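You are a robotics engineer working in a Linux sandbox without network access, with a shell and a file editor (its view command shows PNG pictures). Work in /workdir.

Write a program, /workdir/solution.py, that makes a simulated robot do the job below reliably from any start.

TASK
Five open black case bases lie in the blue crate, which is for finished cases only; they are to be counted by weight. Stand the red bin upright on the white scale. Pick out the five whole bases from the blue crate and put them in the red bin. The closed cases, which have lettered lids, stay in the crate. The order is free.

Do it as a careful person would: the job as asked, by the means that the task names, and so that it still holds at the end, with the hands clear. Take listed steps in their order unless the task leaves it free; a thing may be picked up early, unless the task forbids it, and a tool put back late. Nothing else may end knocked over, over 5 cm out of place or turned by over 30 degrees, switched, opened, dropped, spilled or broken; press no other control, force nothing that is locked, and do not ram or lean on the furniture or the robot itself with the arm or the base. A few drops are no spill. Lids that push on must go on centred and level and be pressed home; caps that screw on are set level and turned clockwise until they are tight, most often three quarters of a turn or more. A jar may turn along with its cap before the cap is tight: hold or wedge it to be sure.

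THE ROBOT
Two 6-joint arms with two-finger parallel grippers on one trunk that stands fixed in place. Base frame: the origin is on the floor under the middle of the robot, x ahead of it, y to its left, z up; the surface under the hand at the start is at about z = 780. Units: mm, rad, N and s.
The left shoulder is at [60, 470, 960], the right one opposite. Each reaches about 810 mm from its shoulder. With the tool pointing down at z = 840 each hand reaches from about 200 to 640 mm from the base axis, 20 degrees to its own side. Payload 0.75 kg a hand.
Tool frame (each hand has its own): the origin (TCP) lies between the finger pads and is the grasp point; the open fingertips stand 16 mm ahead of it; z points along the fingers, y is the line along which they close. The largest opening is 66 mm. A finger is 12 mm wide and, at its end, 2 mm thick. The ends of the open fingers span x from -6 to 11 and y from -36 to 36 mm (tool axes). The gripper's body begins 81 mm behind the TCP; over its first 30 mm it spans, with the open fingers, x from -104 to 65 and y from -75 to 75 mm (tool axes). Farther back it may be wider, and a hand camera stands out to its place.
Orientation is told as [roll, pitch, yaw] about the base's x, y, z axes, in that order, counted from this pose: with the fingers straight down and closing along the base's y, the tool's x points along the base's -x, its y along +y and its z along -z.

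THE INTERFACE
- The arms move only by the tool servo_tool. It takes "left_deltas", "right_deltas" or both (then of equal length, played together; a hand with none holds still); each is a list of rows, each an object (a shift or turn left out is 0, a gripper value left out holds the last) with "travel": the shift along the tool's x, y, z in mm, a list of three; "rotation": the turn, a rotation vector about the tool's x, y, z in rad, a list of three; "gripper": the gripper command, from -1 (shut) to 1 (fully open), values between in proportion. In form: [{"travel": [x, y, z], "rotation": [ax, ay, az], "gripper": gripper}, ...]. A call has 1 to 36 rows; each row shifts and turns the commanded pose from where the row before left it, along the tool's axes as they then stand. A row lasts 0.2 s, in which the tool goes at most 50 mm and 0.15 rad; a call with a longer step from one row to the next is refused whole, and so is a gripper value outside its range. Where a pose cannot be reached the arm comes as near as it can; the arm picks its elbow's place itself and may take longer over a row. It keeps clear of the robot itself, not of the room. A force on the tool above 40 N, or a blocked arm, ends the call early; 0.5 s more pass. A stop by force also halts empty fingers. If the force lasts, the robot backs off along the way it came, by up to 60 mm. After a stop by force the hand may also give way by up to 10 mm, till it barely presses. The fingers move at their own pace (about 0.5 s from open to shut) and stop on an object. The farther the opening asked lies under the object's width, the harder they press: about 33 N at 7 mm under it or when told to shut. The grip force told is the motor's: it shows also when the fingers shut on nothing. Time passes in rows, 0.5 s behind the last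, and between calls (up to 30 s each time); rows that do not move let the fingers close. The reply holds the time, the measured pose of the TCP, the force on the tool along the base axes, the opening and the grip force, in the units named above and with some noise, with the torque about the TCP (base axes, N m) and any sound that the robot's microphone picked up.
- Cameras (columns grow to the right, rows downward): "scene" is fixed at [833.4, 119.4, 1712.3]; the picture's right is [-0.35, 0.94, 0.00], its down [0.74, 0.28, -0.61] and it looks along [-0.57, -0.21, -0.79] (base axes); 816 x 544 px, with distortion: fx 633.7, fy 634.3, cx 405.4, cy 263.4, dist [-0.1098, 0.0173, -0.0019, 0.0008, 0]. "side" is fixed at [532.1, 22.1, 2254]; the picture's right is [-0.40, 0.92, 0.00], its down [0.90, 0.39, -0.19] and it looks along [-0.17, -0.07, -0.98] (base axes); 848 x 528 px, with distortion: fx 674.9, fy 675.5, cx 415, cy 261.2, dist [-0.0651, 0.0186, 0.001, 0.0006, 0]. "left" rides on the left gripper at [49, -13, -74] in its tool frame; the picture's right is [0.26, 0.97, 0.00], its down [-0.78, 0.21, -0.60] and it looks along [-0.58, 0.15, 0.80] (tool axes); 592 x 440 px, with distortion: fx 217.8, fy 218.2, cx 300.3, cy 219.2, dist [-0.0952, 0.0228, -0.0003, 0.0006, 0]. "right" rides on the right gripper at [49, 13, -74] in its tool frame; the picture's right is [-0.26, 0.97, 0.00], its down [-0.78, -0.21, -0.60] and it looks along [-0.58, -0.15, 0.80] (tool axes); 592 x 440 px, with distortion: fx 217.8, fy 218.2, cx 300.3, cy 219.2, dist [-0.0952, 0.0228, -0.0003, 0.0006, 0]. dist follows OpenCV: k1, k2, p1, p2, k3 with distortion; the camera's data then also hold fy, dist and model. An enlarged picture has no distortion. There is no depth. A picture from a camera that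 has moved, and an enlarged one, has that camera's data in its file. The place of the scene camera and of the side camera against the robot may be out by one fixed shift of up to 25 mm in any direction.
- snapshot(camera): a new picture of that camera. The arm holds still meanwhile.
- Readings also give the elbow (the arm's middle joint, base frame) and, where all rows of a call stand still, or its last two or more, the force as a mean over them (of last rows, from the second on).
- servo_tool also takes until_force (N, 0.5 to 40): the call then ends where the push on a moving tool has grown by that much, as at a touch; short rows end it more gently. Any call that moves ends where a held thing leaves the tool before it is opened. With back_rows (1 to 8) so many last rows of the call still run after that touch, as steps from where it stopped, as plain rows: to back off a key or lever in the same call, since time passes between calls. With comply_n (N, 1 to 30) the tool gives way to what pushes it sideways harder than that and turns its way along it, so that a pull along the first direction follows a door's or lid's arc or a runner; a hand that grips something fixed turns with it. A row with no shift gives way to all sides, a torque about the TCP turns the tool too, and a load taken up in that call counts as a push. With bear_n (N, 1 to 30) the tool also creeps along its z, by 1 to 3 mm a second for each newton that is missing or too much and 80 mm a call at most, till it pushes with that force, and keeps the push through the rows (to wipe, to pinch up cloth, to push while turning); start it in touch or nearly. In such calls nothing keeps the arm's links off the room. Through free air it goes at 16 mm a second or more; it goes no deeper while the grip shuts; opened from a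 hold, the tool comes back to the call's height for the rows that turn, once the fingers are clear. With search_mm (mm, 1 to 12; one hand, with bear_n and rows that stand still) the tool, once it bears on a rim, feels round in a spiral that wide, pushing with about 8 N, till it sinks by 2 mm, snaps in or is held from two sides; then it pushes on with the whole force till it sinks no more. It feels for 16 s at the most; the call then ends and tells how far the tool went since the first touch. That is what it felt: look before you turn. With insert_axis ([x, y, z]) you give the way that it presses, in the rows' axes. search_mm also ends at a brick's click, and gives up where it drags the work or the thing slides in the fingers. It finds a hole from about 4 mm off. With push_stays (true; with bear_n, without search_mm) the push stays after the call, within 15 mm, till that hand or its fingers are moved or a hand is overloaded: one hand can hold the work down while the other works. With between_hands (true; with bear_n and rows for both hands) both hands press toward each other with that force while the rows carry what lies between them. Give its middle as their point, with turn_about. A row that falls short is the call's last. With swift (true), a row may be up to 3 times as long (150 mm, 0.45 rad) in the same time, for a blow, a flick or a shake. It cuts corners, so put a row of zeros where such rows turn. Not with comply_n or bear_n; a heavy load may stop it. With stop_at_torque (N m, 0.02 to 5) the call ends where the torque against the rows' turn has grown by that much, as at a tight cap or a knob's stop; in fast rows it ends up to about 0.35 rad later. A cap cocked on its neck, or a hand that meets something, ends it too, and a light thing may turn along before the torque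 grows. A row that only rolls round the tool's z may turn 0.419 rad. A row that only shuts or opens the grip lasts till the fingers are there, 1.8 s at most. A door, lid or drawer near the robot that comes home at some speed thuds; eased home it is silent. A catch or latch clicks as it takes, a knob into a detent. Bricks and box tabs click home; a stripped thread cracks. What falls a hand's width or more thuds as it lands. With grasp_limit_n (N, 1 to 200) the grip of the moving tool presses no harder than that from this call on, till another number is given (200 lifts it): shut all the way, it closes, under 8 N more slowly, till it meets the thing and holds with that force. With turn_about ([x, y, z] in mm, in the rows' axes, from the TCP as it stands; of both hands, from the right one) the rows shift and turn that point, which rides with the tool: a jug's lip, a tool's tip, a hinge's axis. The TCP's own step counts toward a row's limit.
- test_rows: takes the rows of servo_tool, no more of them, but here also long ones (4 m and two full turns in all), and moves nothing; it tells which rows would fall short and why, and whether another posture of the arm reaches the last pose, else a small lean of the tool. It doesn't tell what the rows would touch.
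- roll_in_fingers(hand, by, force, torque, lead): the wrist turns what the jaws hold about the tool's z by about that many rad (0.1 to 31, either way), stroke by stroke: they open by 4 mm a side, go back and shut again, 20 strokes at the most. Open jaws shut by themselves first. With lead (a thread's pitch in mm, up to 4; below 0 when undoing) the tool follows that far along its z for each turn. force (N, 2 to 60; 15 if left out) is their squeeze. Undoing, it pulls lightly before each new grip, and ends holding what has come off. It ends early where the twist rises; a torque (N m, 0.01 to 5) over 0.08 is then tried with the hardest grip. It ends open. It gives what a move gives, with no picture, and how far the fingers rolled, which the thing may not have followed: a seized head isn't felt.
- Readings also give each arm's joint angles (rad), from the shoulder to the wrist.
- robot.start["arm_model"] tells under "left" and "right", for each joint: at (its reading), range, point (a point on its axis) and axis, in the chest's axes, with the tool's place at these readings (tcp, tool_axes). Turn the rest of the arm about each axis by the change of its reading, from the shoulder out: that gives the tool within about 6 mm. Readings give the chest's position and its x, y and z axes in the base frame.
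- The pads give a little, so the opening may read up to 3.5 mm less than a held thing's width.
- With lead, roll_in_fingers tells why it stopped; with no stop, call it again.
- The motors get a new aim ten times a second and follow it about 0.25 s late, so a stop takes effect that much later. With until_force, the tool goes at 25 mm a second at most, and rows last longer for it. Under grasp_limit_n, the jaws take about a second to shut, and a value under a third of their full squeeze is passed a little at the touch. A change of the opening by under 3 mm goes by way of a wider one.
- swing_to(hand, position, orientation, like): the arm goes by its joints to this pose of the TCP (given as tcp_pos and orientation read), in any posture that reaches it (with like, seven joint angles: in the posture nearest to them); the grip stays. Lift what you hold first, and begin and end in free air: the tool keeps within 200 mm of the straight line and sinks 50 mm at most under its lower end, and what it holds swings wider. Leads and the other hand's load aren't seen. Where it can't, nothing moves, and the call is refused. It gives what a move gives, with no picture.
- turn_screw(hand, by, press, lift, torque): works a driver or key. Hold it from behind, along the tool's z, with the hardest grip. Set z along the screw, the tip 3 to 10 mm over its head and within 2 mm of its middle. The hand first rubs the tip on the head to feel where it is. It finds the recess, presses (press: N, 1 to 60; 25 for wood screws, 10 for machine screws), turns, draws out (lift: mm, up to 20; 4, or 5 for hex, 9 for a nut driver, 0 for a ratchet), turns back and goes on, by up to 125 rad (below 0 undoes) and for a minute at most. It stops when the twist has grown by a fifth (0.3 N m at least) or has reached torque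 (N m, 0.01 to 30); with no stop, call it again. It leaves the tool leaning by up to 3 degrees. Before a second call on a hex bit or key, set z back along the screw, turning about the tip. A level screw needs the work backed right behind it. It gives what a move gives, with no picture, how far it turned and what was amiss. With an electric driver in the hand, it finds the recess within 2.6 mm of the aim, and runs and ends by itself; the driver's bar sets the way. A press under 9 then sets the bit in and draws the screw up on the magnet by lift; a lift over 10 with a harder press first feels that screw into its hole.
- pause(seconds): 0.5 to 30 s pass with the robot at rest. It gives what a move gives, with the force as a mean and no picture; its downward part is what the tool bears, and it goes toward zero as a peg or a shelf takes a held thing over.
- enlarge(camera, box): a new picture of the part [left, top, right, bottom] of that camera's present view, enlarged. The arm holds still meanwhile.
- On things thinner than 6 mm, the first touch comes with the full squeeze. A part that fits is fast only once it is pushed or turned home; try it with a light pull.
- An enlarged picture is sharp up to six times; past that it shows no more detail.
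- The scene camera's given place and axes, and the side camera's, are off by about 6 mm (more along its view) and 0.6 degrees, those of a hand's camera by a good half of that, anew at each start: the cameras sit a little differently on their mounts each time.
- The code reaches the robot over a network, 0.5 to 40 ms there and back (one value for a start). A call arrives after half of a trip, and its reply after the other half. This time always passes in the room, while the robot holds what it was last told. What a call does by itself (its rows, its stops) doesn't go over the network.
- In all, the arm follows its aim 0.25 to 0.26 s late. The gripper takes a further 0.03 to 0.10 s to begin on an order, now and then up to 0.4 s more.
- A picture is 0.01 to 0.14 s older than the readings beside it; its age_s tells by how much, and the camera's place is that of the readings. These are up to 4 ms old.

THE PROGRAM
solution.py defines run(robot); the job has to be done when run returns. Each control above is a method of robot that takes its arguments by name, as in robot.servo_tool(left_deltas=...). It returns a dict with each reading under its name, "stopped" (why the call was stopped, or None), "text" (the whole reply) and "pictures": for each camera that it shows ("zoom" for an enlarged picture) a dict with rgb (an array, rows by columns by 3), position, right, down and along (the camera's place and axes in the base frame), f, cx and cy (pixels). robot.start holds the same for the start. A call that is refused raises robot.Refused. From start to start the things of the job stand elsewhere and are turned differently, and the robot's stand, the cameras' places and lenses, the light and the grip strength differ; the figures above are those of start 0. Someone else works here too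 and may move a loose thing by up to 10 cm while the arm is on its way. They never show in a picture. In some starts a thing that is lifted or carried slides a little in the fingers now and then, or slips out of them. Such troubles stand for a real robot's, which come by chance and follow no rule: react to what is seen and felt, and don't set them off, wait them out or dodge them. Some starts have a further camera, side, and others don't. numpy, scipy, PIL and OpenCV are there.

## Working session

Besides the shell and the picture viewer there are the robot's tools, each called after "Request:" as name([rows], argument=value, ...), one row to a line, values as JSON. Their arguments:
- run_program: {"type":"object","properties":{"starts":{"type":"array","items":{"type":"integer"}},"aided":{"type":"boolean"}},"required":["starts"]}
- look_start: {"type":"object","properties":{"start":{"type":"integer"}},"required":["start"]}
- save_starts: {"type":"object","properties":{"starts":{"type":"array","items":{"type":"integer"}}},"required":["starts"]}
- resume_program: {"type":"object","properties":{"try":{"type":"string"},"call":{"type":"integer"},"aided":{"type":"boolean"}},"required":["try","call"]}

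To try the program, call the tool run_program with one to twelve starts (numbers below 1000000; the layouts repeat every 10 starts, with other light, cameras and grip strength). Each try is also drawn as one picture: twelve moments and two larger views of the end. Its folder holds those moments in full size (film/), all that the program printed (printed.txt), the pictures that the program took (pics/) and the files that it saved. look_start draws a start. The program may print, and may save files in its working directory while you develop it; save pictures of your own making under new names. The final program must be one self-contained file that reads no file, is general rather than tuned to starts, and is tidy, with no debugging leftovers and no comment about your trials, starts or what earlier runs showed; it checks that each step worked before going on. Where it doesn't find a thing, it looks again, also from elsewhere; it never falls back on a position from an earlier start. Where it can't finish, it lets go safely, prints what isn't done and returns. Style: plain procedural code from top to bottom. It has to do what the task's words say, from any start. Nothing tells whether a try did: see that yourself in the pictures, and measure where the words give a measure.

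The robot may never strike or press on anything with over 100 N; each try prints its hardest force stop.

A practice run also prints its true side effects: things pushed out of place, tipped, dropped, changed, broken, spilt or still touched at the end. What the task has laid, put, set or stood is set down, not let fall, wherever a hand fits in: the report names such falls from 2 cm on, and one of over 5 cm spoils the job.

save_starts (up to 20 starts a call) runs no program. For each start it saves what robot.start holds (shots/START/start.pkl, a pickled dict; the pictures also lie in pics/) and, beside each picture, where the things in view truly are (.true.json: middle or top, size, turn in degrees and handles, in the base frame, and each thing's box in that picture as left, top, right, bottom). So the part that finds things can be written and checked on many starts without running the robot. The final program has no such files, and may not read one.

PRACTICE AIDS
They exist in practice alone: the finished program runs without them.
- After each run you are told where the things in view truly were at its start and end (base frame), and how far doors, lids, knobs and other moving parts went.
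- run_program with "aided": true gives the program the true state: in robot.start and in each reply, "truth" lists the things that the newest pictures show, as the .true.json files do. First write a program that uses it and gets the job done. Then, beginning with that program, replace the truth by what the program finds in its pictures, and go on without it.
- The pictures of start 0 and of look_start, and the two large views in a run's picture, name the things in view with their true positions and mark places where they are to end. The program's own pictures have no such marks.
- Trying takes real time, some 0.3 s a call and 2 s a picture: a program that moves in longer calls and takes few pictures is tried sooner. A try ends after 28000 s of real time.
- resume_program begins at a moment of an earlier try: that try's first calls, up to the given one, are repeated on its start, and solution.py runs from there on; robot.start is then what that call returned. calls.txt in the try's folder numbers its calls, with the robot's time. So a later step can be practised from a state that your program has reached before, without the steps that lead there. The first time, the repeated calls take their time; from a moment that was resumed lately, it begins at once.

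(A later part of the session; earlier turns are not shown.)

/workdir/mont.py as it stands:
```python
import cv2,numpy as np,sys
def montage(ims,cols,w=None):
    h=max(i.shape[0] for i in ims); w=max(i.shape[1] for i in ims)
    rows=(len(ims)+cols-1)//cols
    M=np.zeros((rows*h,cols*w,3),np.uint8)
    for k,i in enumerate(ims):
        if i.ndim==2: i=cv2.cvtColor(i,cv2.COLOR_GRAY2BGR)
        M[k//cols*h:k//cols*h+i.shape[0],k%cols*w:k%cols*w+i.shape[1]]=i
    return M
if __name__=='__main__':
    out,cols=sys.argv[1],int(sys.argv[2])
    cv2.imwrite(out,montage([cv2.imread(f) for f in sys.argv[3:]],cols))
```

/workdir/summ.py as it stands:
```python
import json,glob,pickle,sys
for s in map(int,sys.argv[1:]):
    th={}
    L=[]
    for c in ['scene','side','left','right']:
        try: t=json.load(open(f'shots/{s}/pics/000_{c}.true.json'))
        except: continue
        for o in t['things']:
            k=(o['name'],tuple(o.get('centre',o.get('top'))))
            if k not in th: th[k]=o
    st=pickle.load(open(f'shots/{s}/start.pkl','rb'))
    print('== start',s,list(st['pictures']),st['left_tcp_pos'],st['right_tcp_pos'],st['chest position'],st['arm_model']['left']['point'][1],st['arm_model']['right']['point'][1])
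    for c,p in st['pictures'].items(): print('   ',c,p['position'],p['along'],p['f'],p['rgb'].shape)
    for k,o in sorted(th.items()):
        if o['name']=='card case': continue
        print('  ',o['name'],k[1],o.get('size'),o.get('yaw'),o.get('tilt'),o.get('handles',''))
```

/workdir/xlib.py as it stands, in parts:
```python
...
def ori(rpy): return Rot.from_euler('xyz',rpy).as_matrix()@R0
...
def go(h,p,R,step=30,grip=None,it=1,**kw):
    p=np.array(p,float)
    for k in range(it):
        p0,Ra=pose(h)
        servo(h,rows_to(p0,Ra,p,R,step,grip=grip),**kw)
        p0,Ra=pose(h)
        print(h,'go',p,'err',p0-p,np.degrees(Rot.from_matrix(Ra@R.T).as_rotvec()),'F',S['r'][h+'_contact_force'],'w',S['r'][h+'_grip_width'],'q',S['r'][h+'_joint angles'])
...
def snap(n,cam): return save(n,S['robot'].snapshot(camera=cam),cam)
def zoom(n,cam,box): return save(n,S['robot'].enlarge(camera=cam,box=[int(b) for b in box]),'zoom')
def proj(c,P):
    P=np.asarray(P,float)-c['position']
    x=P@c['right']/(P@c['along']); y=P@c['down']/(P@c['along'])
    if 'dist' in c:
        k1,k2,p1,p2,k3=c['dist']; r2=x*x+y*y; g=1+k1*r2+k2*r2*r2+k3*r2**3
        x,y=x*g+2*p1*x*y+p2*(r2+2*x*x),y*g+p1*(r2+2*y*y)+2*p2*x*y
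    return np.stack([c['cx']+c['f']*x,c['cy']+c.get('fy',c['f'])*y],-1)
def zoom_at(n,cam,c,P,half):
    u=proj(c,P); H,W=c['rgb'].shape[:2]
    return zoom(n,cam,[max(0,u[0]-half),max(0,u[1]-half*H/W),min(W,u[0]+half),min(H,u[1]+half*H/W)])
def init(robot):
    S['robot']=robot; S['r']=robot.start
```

Request:
run_program(starts=[0], aided=true)

```text
start 0: the program ran to its end; ended at 13 s after 19 calls; force stops 0; side effects: none; picture: runs/003_start0/film.png
truly, at the start (base frame, mm): parts bin middle [359.0, -397.0, 842.0], turned -23.0 degrees; scale pan top [320.0, -92.0, 798.0], turned 0.0 degrees; case base middle [425.0, 90.0, 803.0], turned 0.0 degrees; case base middle [290.0, 209.0, 803.0], turned 0.0 degrees; case base middle [295.0, 90.0, 803.0], turned 0.0 degrees; case base middle [426.0, 211.0, 828.0], turned 3.0 degrees; case base middle [292.0, 308.0, 804.0], turned 3.0 degrees; finished case crate middle [360.0, 200.0, 865.0], turned -90.0 degrees; scale middle [320.0, -110.0, 789.0], turned 0.0 degrees; scale tare button middle [375.0, -196.0, 799.0], slid to -0.0 (shut 0.0, open 2.0); ribbed case lid middle [416.0, 221.0, 806.0], turned 2.0 degrees; card case middle [416.0, 221.0, 803.0], turned 2.0 degrees; ribbed case lid middle [416.0, 314.0, 831.0], turned 1.0 degrees; card case middle [416.0, 314.0, 829.0], turned 1.0 degrees; ribbed case lid middle [417.0, 315.0, 806.0], turned -1.0 degrees; card case middle [416.0, 315.0, 804.0], turned -1.0 degrees
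truly, at the end (base frame, mm): parts bin middle [359.0, -397.0, 842.0], turned -23.0 degrees; scale pan top [320.0, -92.0, 798.0], turned 0.0 degrees; case base middle [425.0, 90.0, 803.0], turned 0.0 degrees; case base middle [290.0, 209.0, 803.0], turned 0.0 degrees; case base middle [295.0, 90.0, 803.0], turned 0.0 degrees; case base middle [426.0, 211.0, 828.0], turned 3.0 degrees; case base middle [292.0, 308.0, 804.0], turned 3.0 degrees; finished case crate middle [360.0, 200.0, 865.0], turned -90.0 degrees; ribbed case lid middle [416.0, 314.0, 831.0], turned 1.0 degrees; card case middle [416.0, 314.0, 829.0], turned 1.0 degrees; ribbed case lid middle [416.0, 221.0, 806.0], turned 2.0 degrees; ribbed case lid middle [417.0, 315.0, 806.0], turned -1.0 degrees; card case middle [416.0, 221.0, 803.0], turned 2.0 degrees; card case middle [416.0, 315.0, 804.0], turned -1.0 degrees; scale tare button middle [375.0, -196.0, 799.0], slid to -0.0 (shut 0.0, open 2.0); scale middle [320.0, -110.0, 789.0], turned 0.0 degrees
truly, parts that move: scale tare button slides from 0 (shut) to 2 (open) mm: -0 at the start, -0 to -0 on the way, -0 at the end
[{'name': 'parts bin', 'centre': [359.0, -397.0, 842.0], 'size': [150.0, 235.0, 125.0], 'yaw': -23.0, 'tilt': 0, 'foot_top_z': [780.0, 905.0], 'handles': [[315.0, -503.0, 845.0]]}, {'name': 'scale pan', 'top': [320.0, -92.0, 798.0], 'size': [146.0, 140.0], 'yaw': 0.0}]
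left go [ 330.  260. 1060.] err [ 1.7 -3.8 -2.7] [ 0.4  0.8 -0. ] F [12.0, -10.2, 6.1] w 20.0 q [0.665, -0.035, 0.0, 1.621, 0.003, 1.571, 0.663]
left go [ 330.  260. 1060.] err [ 1.   1.  -0.8] [-0.29  0.    0.  ] F [11.5, -10.5, 6.8] w 20.0 q [0.654, -0.059, 0.0, 1.644, 0.003, 1.555, 0.654]
right go [ 440. -200. 1100.] err [-1.6  0.8  8.3] [1.35 0.4  0.17] F [1.9, 2.3, 6.8] w 65.9 q [0.986, 0.014, 0.0, 2.077, -1.883, 1.065, 2.192]
right go [ 440. -200. 1100.] err [ 0.1  0.7 -0.2] [ 0.01 -0.43 -0.  ] F [2.2, 3.4, 7.3] w 65.9 q [0.983, 0.038, 0.0, 2.093, -1.918, 1.084, 2.218]
right go [ 440. -200. 1100.] err [ 0.9 -1.4 -5.3] [-41.88   0.49  -0.2 ] F [-4.0, -5.2, 0.0] w 19.7 q [0.979, 0.042, 0.0, 2.096, -1.908, 1.082, 3.06]
right go [ 440. -200. 1100.] err [ 0.8 -2.  -6.3] [-41.6    0.85  -0.28] F [-4.2, -7.1, -2.5] w 19.7 q [0.979, 0.042, 0.0, 2.096, -1.901, 1.082, 3.061]
right go [ 440. -200. 1100.] err [ 0.3  1.6 -3.5] [ 0.46  0.37 -0.06] F [-2.4, -1.8, -4.7] w 0.1 q [0.984, 0.042, 0.0, 2.089, -1.902, 1.079, 2.218]
right go [ 440. -200. 1100.] err [ 0.4  1.7 -3.2] [-0.65  0.3   0.  ] F [0.5, 2.1, -5.8] w 0.1 q [0.984, 0.042, 0.0, 2.089, -1.902, 1.079, 2.199]
```

```bash
cd /workdir; cat > gam.py <<'E'
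import cv2,numpy as np,sys
from mont import montage
g=float(sys.argv[3])
ims=[(255*(cv2.imread(f)/255.)**g).astype(np.uint8) for f in sys.argv[4:]]
cv2.imwrite(sys.argv[1],montage(ims,int(sys.argv[2])))
E
R=runs/003_start0; python3 gam.py v/a.png 2 0.55 $R/gs0.png $R/gc0.png $R/gs1.png $R/gc1.png $R/gs2.png $R/gc2.png;  python3 gam.py v/b.png 3 0.5 $R/l{0,1,2,3,4}.png
```

```text
(no output)
```

View /workdir/v/a.png

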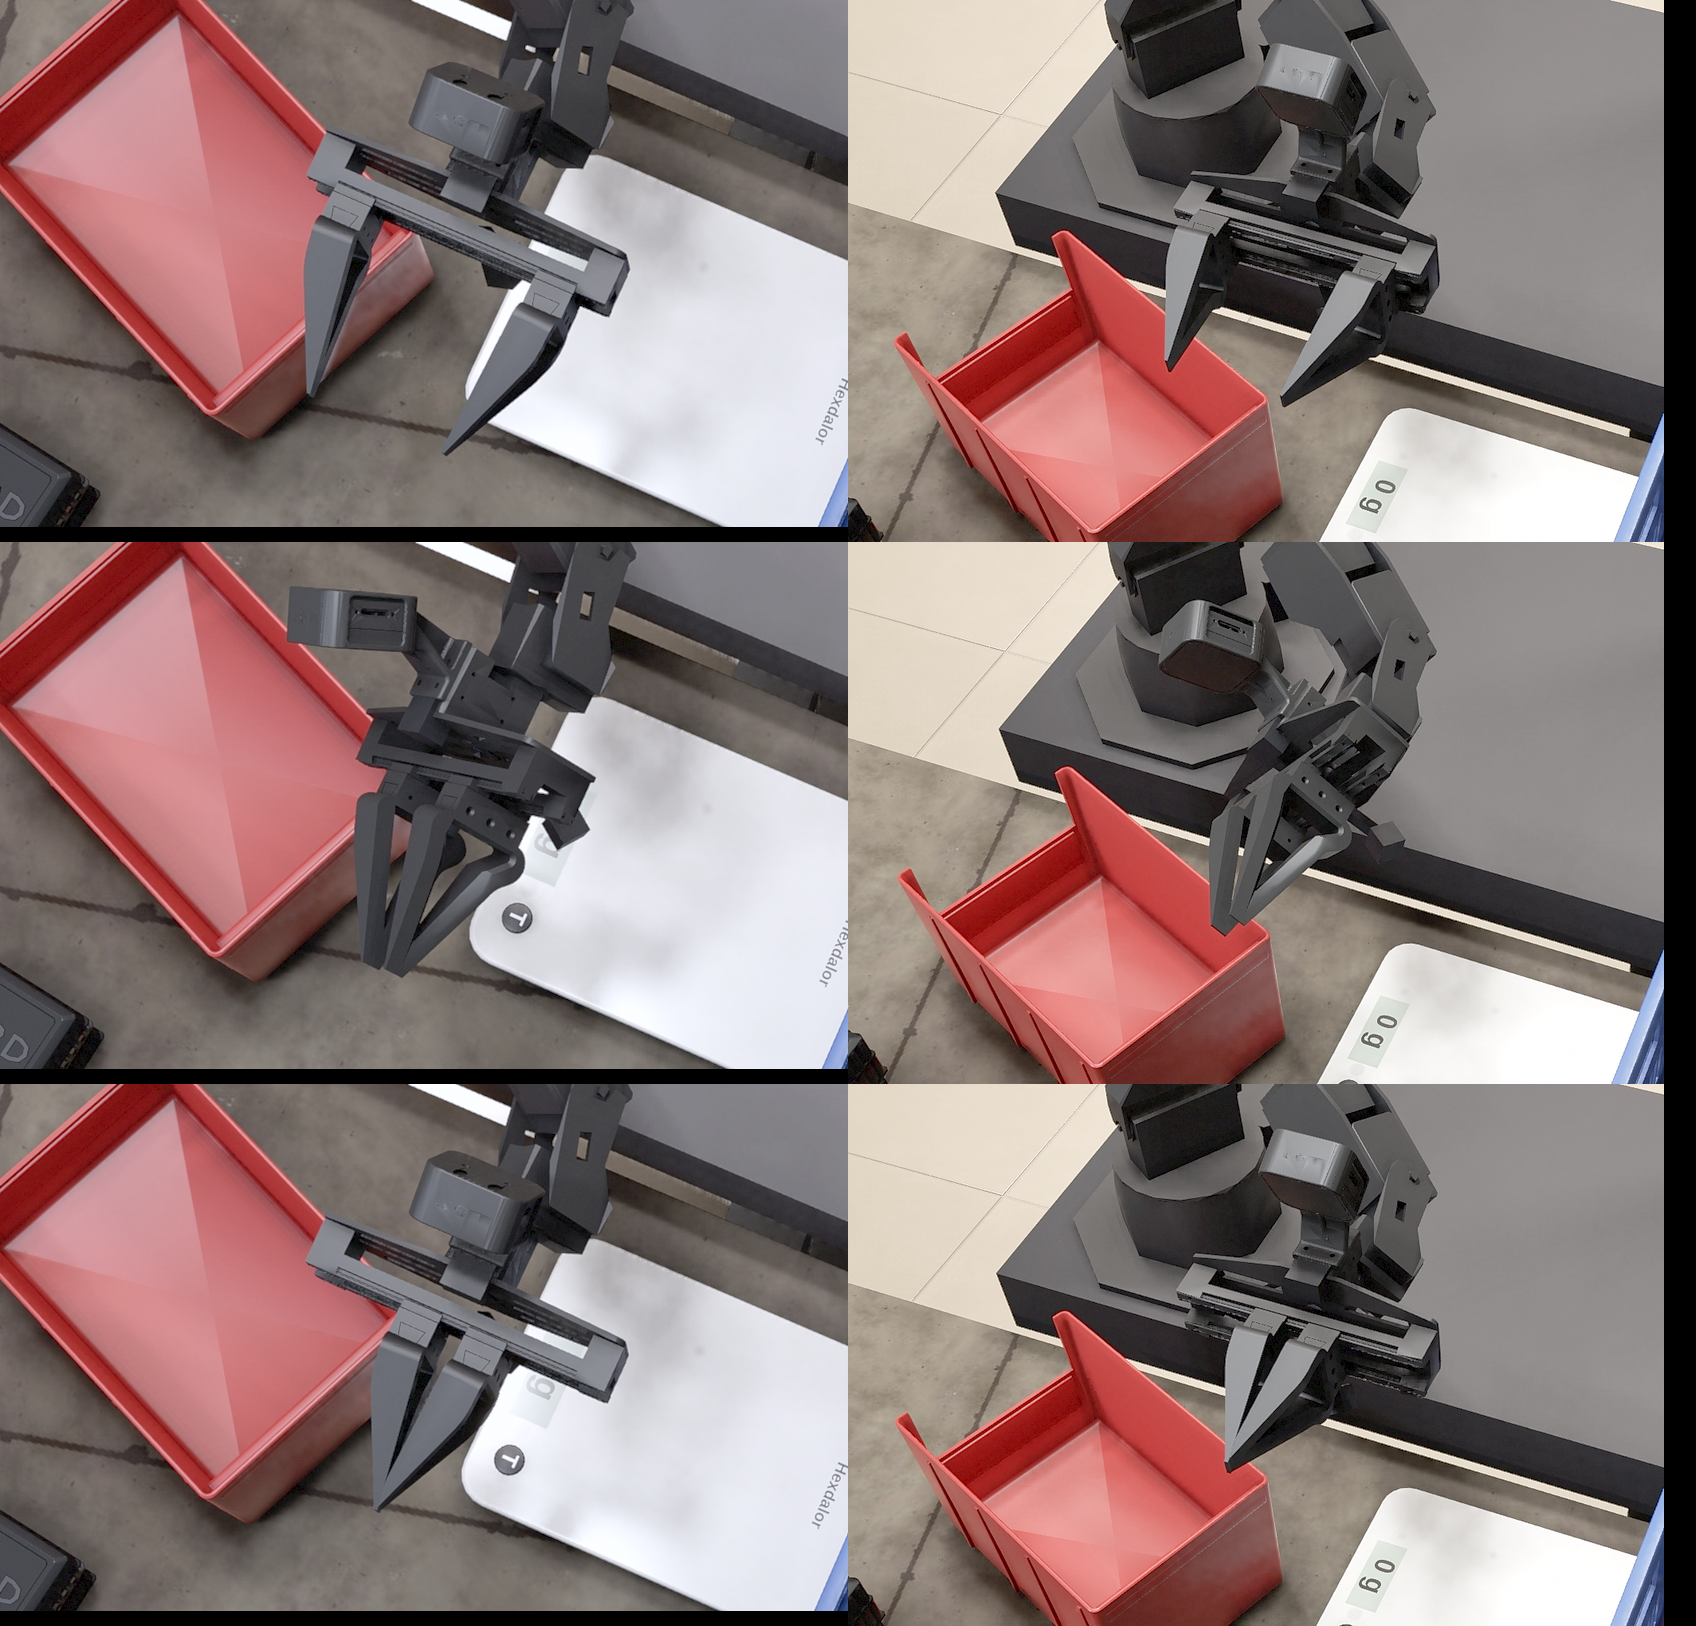

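View /workdir/v/b.png

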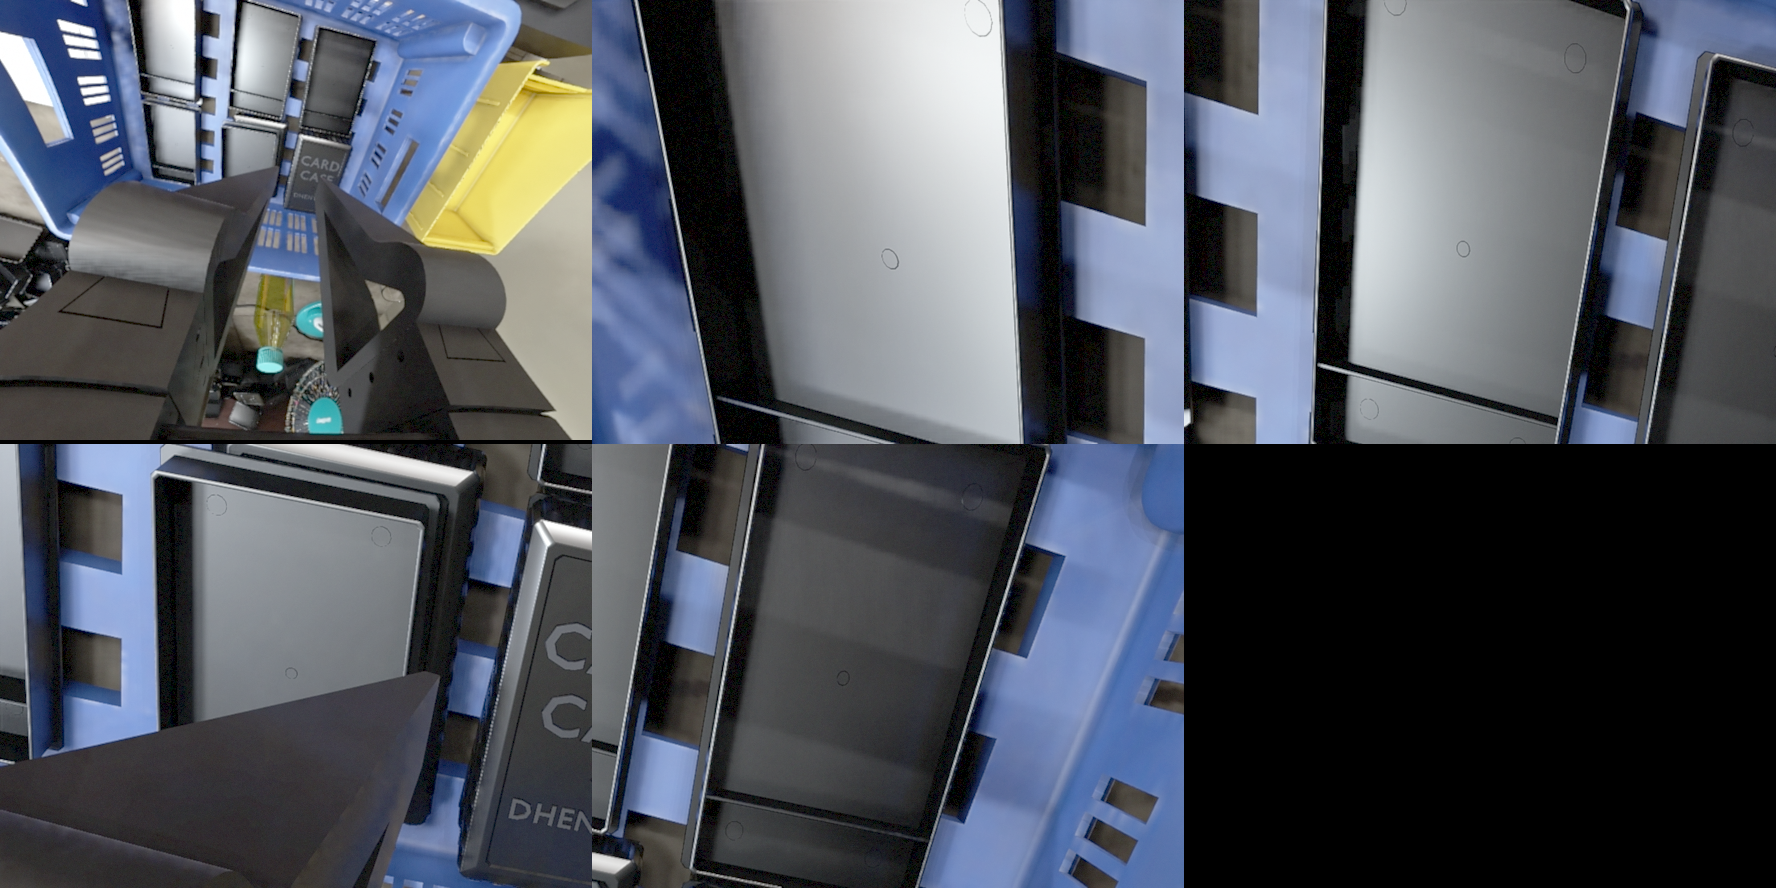

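```bash
cd /workdir
cat xlib.py - > solution.py <<'E'
def run(robot):
    init(robot)
    sc=robot.start['pictures']['scene']; sd=robot.start['pictures']['side']
    T={t['name']:t for t in robot.start['truth']}
    b=np.array(T['parts bin']['centre']); cr=np.array(T['finished case crate']['centre'])
    go('right',[150,-150,1150],ori([0,0,0]))
    go('left',[120,170,1150],ori([0,0,0]))
    for cam,c in (('scene',sc),('side',sd)):
        k=c['f']/np.linalg.norm(c['position']-b)
        zoom_at('bin_'+cam,cam,c,b,k*210)
        k=c['f']/np.linalg.norm(c['position']-cr)
        zoom_at('crate_'+cam,cam,c,cr,k*380)
        zoom_at('scale_'+cam,cam,c,T['scale']['centre'],k*210)
        zoom('full_'+cam,cam,[0,0,c['rgb'].shape[1],c['rgb'].shape[0]])
E
```

```text
(no output)
```

Request:
run_program(starts=[1,13,6], aided=true)

```text
start 1: the program ran to its end; ended at 4 s after 10 calls; force stops 0; side effects: none; picture: runs/004_start1/film.png
truly, at the start (base frame, mm): parts bin middle [334.0, -365.0, 842.0], turned 92.0 degrees; scale pan top [370.0, -42.0, 798.0], turned 0.0 degrees; case base middle [475.0, 140.0, 803.0], turned 0.0 degrees; case base middle [340.0, 259.0, 803.0], turned 0.0 degrees; case base middle [345.0, 140.0, 803.0], turned 0.0 degrees; case base middle [477.0, 261.0, 828.0], turned 3.0 degrees; case base middle [342.0, 358.0, 804.0], turned 3.0 degrees; scale middle [370.0, -60.0, 789.0], turned 0.0 degrees; scale tare button middle [425.0, -146.0, 799.0], slid to -0.0 (shut 0.0, open 2.0); finished case crate middle [410.0, 250.0, 865.0], turned -90.0 degrees; ribbed case lid middle [466.0, 271.0, 806.0], turned 2.0 degrees; card case middle [466.0, 271.0, 803.0], turned 2.0 degrees; ribbed case lid middle [466.0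, 364.0, 831.0], turned 1.0 degrees; card case middle [466.0, 364.0, 829.0], turned 1.0 degrees
truly, at the end (base frame, mm): parts bin middle [334.0, -365.0, 842.0], turned 92.0 degrees; scale pan top [370.0, -42.0, 798.0], turned 0.0 degrees; case base middle [475.0, 140.0, 803.0], turned 0.0 degrees; case base middle [340.0, 259.0, 803.0], turned 0.0 degrees; case base middle [345.0, 140.0, 803.0], turned 0.0 degrees; case base middle [477.0, 261.0, 828.0], turned 3.0 degrees; case base middle [342.0, 358.0, 804.0], turned 3.0 degrees; scale middle [370.0, -60.0, 789.0], turned 0.0 degrees; finished case crate middle [410.0, 250.0, 865.0], turned -90.0 degrees; scale tare button middle [425.0, -146.0, 799.0], slid to -0.0 (shut 0.0, open 2.0)
truly, parts that move: scale tare button slides from 0 (shut) to 2 (open) mm: -0 at the start, -0 to -0 on the way, -0 at the end
right go [ 150. -150. 1150.] err [ 1.3  4.1 -2.4] [-0.17 -0.17  0.11] F [3.8, 13.5, 7.4] w 66.0 q [1.299, -0.031, 0.0, 1.312, -0.005, 1.862, 1.293]
left go [ 120.  170. 1150.] err [ 2.9 -3.7 -3.7] [ 0.63 -0.11  0.  ] F [3.3, -13.3, 9.9] w 66.1 q [1.37, -0.12, 0.0, 1.417, -0.003, 1.854, 1.368]

start 13: the program ran to its end; ended at 4 s after 10 calls; force stops 0; side effects: none; picture: runs/004_start13/film.png
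truly, at the start (base frame, mm): parts bin middle [372.0, -381.0, 842.0], turned -1.0 degrees; scale pan top [420.0, -92.0, 798.0], turned 0.0 degrees; case base middle [525.0, 90.0, 803.0], turned 0.0 degrees; case base middle [390.0, 209.0, 803.0], turned 0.0 degrees; case base middle [395.0, 90.0, 803.0], turned 0.0 degrees; case base middle [526.0, 211.0, 828.0], turned 3.0 degrees; case base middle [392.0, 308.0, 804.0], turned 3.0 degrees; scale middle [420.0, -110.0, 789.0], turned 0.0 degrees; finished case crate middle [460.0, 200.0, 865.0], turned -90.0 degrees; scale tare button middle [475.0, -196.0, 799.0], slid to -0.0 (shut 0.0, open 2.0); ribbed case lid middle [516.0, 221.0, 806.0], turned 2.0 degrees; card case middle [516.0, 221.0, 803.0], turned 2.0 degrees; ribbed case lid middle [516.0, 314.0, 831.0], turned 1.0 degrees; card case middle [516.0, 314.0, 829.0], turned 1.0 degrees
truly, at the end (base frame, mm): parts bin middle [372.0, -381.0, 842.0], turned -1.0 degrees; scale pan top [420.0, -92.0, 798.0], turned 0.0 degrees; case base middle [525.0, 90.0, 803.0], turned 0.0 degrees; case base middle [390.0, 209.0, 803.0], turned 0.0 degrees; case base middle [395.0, 90.0, 803.0], turned 0.0 degrees; case base middle [526.0, 211.0, 828.0], turned 3.0 degrees; case base middle [392.0, 308.0, 804.0], turned 3.0 degrees
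truly, parts that move: scale tare button slides from 0 (shut) to 2 (open) mm: -0 at the start, -0 to -0 on the way, -0 at the end
right go [ 150. -150. 1150.] err [ 2.5  2.8 -4.2] [-0.17 -0.11  0.11] F [4.2, 12.8, 6.1] w 66.1 q [1.293, -0.037, 0.0, 1.325, -0.002, 1.857, 1.29]
left go [ 120.  170. 1150.] err [ 1.4 -4.5 -3.7] [ 0.29 -0.23 -0.11] F [2.5, -12.9, 7.1] w 66.1 q [1.374, -0.12, 0.0, 1.417, -0.003, 1.85, 1.37]

start 6: the program ran to its end; ended at 4 s after 10 calls; force stops 0; side effects: none; picture: runs/004_start6/film.png
truly, at the start (base frame, mm): parts bin middle [390.0, -344.0, 842.0], turned -85.0 degrees; scale pan top [370.0, -92.0, 798.0], turned 0.0 degrees; case base middle [475.0, 90.0, 803.0], turned 0.0 degrees; case base middle [340.0, 209.0, 803.0], turned 0.0 degrees; case base middle [345.0, 90.0, 803.0], turned 0.0 degrees; case base middle [476.0, 211.0, 828.0], turned 3.0 degrees; case base middle [342.0, 308.0, 804.0], turned 3.0 degrees; finished case crate middle [410.0, 200.0, 865.0], turned -90.0 degrees; scale middle [370.0, -110.0, 789.0], turned 0.0 degrees; scale tare button middle [425.0, -196.0, 799.0], slid to -0.0 (shut 0.0, open 2.0); ribbed case lid middle [466.0, 221.0, 806.0], turned 2.0 degrees; card case middle [466.0, 221.0, 803.0], turned 2.0 degrees; ribbed case lid middle [466.0, 314.0, 831.0], turned 1.0 degrees; card case middle [466.0, 314.0, 829.0], turned 1.0 degrees; ribbed case lid middle [467.0, 315.0, 806.0], turned -1.0 degrees; card case middle [467.0, 315.0, 804.0], turned -1.0 degrees
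truly, at the end (base frame, mm): parts bin middle [390.0, -344.0, 842.0], turned -85.0 degrees; scale pan top [370.0, -92.0, 798.0], turned 0.0 degrees; case base middle [475.0, 90.0, 803.0], turned 0.0 degrees; case base middle [340.0, 209.0, 803.0], turned 0.0 degrees; case base middle [345.0, 90.0, 803.0], turned 0.0 degrees; case base middle [476.0, 211.0, 828.0], turned 3.0 degrees; case base middle [342.0, 308.0, 804.0], turned 3.0 degrees; scale middle [370.0, -110.0, 789.0], turned 0.0 degrees; finished case crate middle [410.0, 200.0, 865.0], turned -90.0 degrees; scale tare button middle [425.0, -196.0, 799.0], slid to -0.0 (shut 0.0, open 2.0)
truly, parts that move: scale tare button slides from 0 (shut) to 2 (open) mm: -0 at the start, -0 to -0 on the way, -0 at the end
right go [ 150. -150. 1150.] err [ 1.9  4.1 -5.2] [-0.29 -0.17  0.11] F [5.7, 16.5, 9.4] w 66.1 q [1.297, -0.033, 0.0, 1.325, -0.003, 1.854, 1.293]
left go [ 120.  170. 1150.] err [ 1.4 -4.1 -4.8] [ 0.57 -0.   -0.17] F [3.3, -13.8, 8.2] w 65.9 q [1.374, -0.12, 0.0, 1.421, -0.002, 1.85, 1.368]
```

```bash
cd /workdir; python3 gam.py v/a.png 2 0.8 runs/004_start{1,13,6}/bin_{scene,side}.png
```

```text
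(no output)
```

View /workdir/v/a.png

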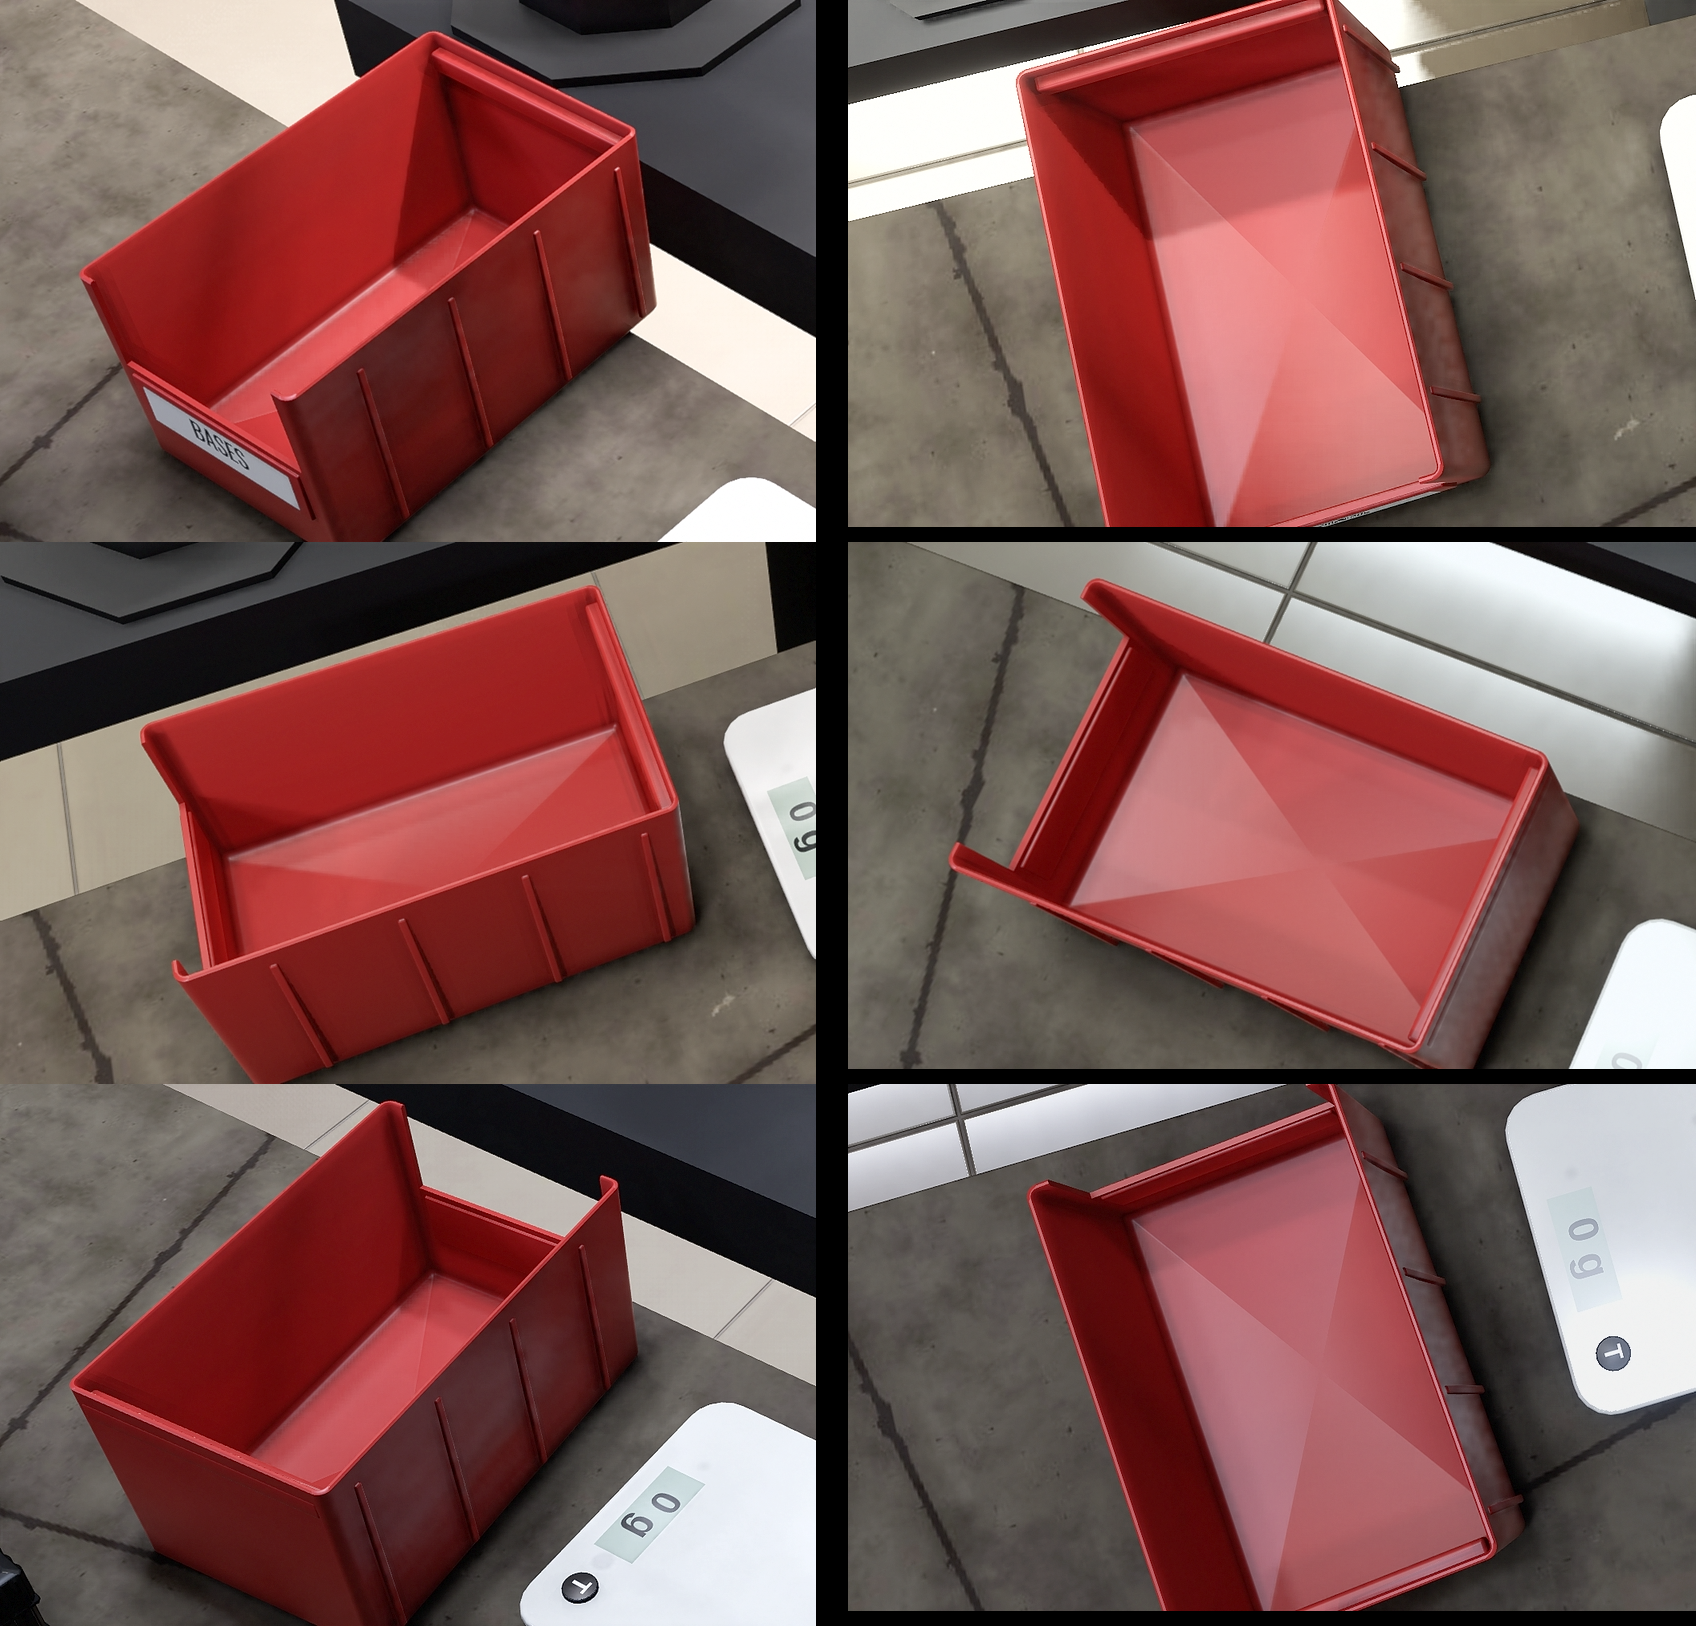

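```bash
cd /workdir; cat > fitbin.py <<'E'
from xlib import *
from scipy.optimize import least_squares
# local: X across, Y length (front -), z
obs={ (1,'scene',0,0,(334,-365,92.3)):[('T',-1,1,432,29),('T',1,1,639,128),('T',-1,-1,77,273),('F',-1,1,472,208),('B',1,1,658,314),('W',-1,-1,131,363)],
(1,'side',848,0,(334,-365,92.3)):[('T',-1,1,1014,75),('T',1,-1,1445,478),('F',-1,1,1130,127),('C',0,0,1290,302),('B',1,-1,1493,472)],
(13,'scene',0,542,(372,-381,-1)):[('T',-1,-1,139,727),('T',-1,1,598,582),('T',1,1,682,810),('T',1,-1,176,985),('F',-1,-1,228,858),('F',-1,1,617,727),('B',1,1,696,931),('W',-1,-1,183,804)],
(13,'side',848,542,(372,-381,-1)):[('T',-1,-1,1093,574),('T',-1,1,1549,754),('T',1,1,1416,1056),('T',1,-1,946,866),('F',-1,-1,1183,676),('F',1,-1,1072,905),('C',0,0,1318,856),('W',-1,-1,1129,640),('W',1,-1,1012,866),('B',-1,1,1580,822)],
(6,'scene',0,1084,(390,-344,-85.3)):[('T',1,-1,386,1098),('T',-1,-1,620,1180),('T',-1,1,328,1497),('T',1,1,68,1386),('F',1,-1,432,1275),('W',1,-1,424,1186),('B',-1,-1,638,1358),('B',1,1,157,1552)],
(6,'side',848,1084,(390,-344,-85.3)):[('T',1,-1,1026,1188),('T',-1,1,1499,1554),('F',1,-1,1131,1219),('C',0,0,1314,1374),('W',1,-1,1090,1195)]}
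def model(g,k,sx,sy):
    a,b,c,d,fz,e,f,wx,wy,wz=g
    return {'T':(sx*a,sy*b,125),'F':(sx*c,sy*d,fz),'C':(0,0,fz),'B':(sx*e,sy*f,0),'W':(sx*wx,sy*wy,wz)}[k]
def res(x,pr=False):
    out=[]
    for i,((s,cam,ox,oy,(bx,by,yaw)),L) in enumerate(obs.items()):
        c=dict(pickle.load(open(f'runs/004_start{s}/bin_{cam}.pkl','rb'))['pic']); d=x[10+6*i:16+6*i]
        Rr=Rot.from_rotvec(d[3:]).as_matrix(); c['position']=c['position']+d[:3]
        for k in('right','down','along'): c[k]=Rr@c[k]
        Rb=Rot.from_euler('z',yaw,degrees=True).as_matrix()
        for k,sx,sy,u,v in L:
            e=proj(c,Rb@model(x[:10],k,sx,sy)+[bx,by,780])-[u-ox,v-oy]; out+=list(e/2)
            if pr and abs(e).max()>4: print(s,cam,k,sx,sy,e)
        out+=list(d[:3]/12)+list(d[3:]/0.01)
    return np.array(out)
r=least_squares(res,np.r_[75,117,66,105,3,70,110,68,112,60,np.zeros(36)],loss='soft_l1');res(r.x,1);print(r.x[:10]);print(r.x[10:].reshape(6,6)*[1,1,1,57,57,57])
E
python3 fitbin.py;  python3 gam.py v/a.png 2 0.7 runs/004_start{1,13,6}/crate_{scene,side}.png
```

```text
1 side C 0 0 [ 7.43 -5.82]
13 side C 0 0 [1.67 8.81]
[ 74.37 116.68  64.   108.04   9.51  71.26 111.13  61.48 114.42  70.39]
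[[ -0.59   5.07   4.49  -0.19   0.21  -0.65]
 [ -3.33   3.99  -1.32   0.17   0.34  -0.03]
 [-14.9    0.21   2.94  -0.28   0.11  -0.32]
 [ -7.72  -7.95  -2.44  -0.19   0.23  -0.09]
 [ -9.48  -2.98  -2.58   0.42   0.38  -0.3 ]
 [ -7.92  -6.58   0.68   0.26   0.3    0.15]]
```

View /workdir/v/a.png

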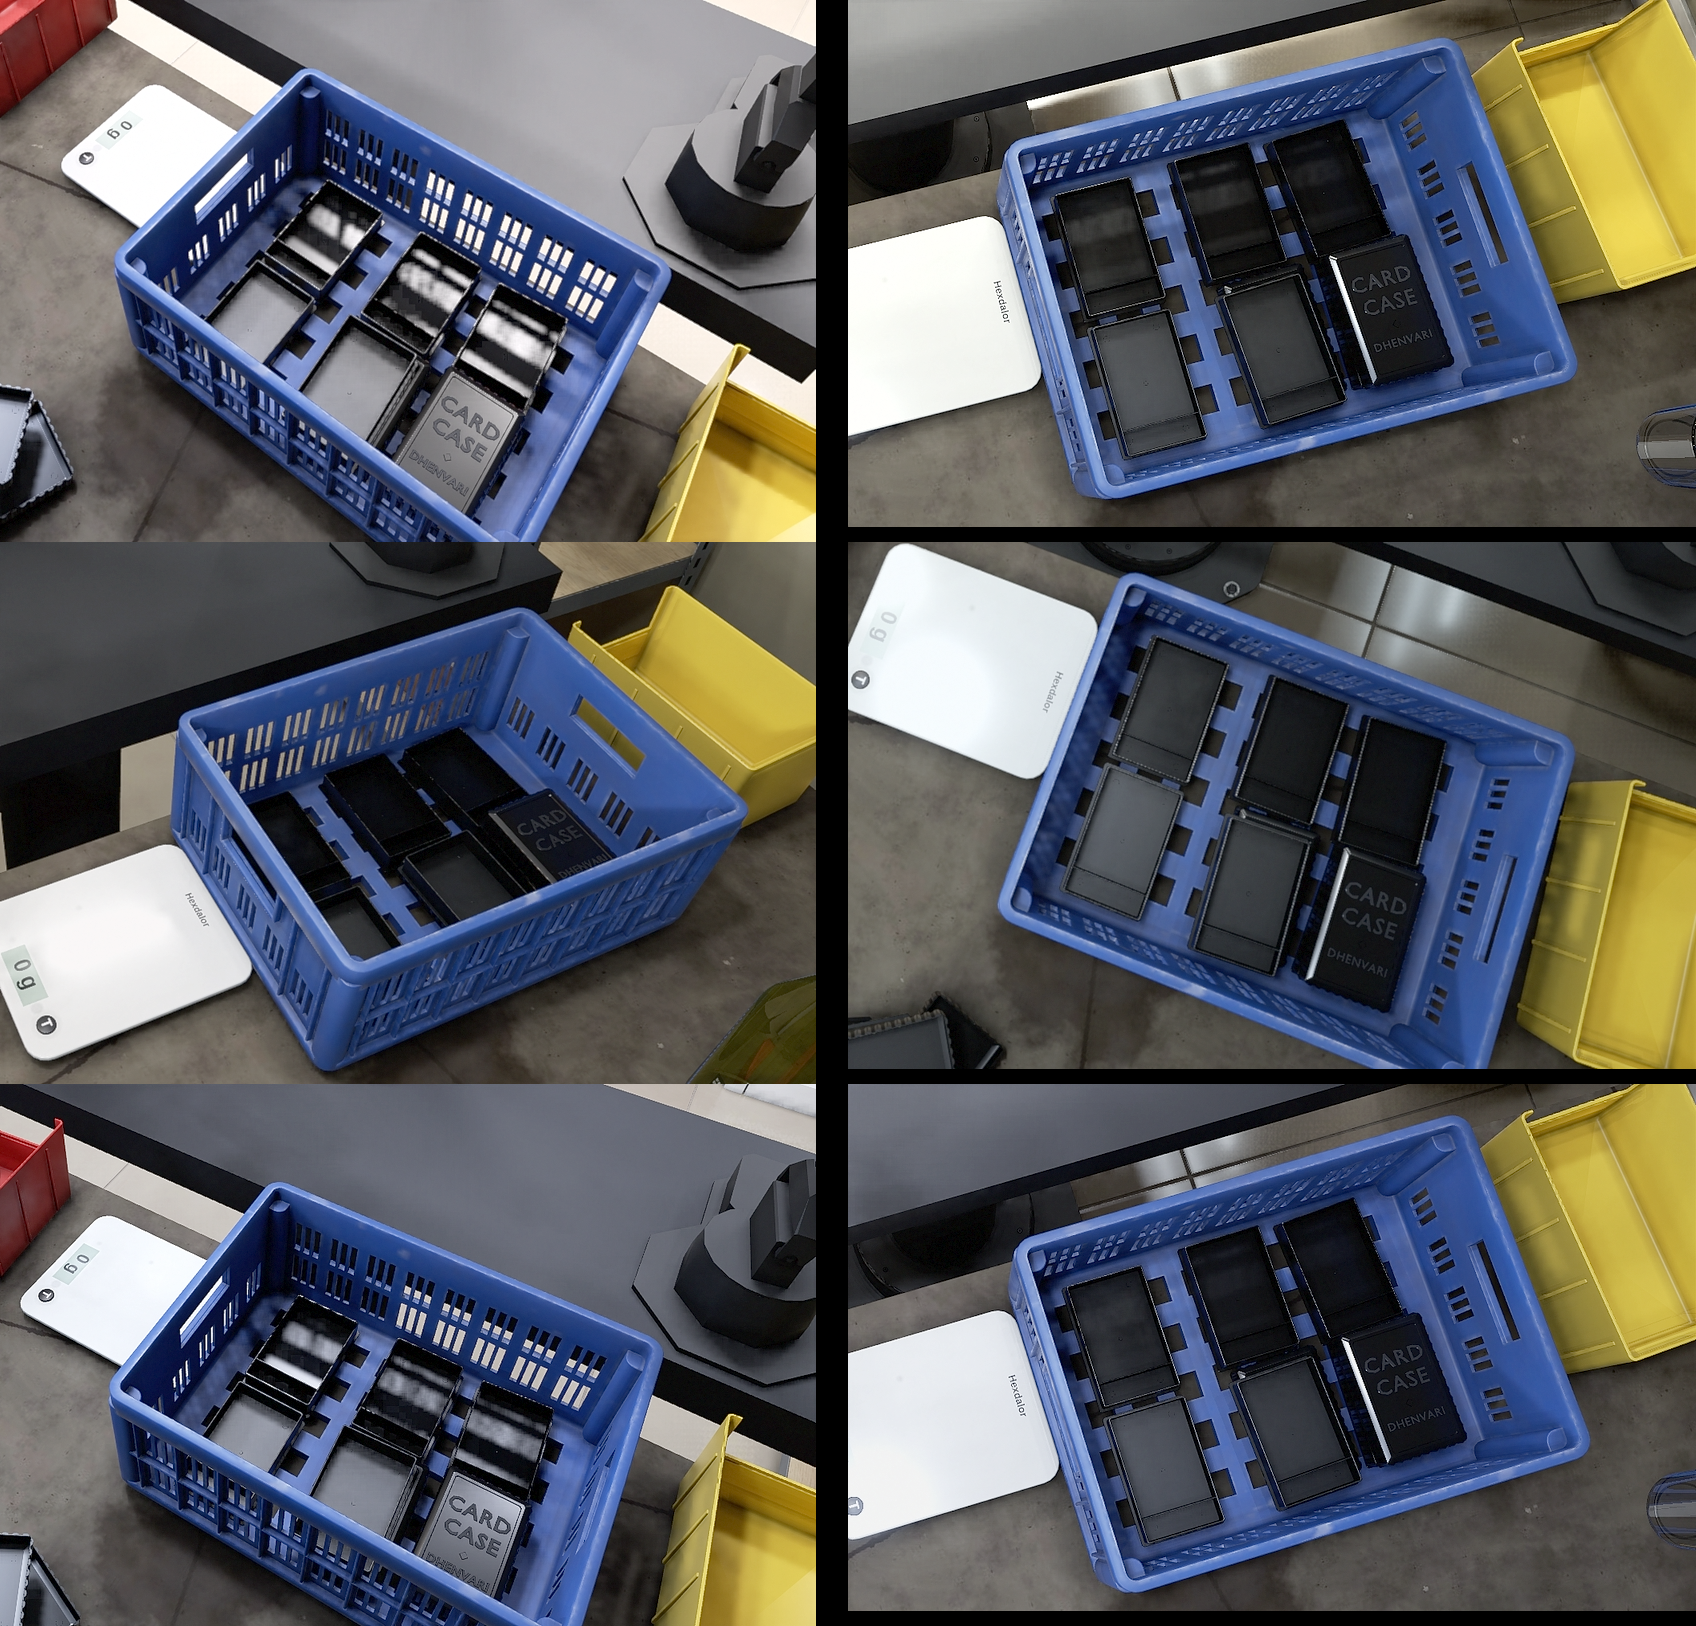

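```bash
cd /workdir
sed -i 's/        print(h,.go.,p,/        if S.get("v"): print(h,"go",p,/' xlib.py
cat xlib.py - > solution.py <<'E'
def run(robot):
    init(robot)
    T={t['name']:t for t in robot.start['truth']}
    cr=np.array(T['finished case crate']['centre'])
    go('right',[250,-380,1120],ori([0,0,0]))
    rng=np.random.default_rng(1)
    k=0
    for yaw in (0,-0.8,-1.57,-2.4,-3.1,-1.57,0,1.2):
        for j in range(4):
            p=np.array([cr[0]+rng.uniform(-110,70),cr[1]+rng.uniform(-190,120),rng.uniform(1010,1130)])
            d=p[:2]-[60,470]; d*=min(1,540/np.linalg.norm(d)); p[:2]=d+[60,470]
            R=Rot.from_rotvec([rng.uniform(-.3,.2),rng.uniform(-.3,.2),0]).as_matrix()@ori([0,0,yaw])
            if j==0 and abs(yaw)>3:
                pass
            go('left',p,R,grip=[-1,1,-0.5,-0.5][j])
            snap(f'L{k:02d}','left'); k+=1
E
```

```text
(no output)
```

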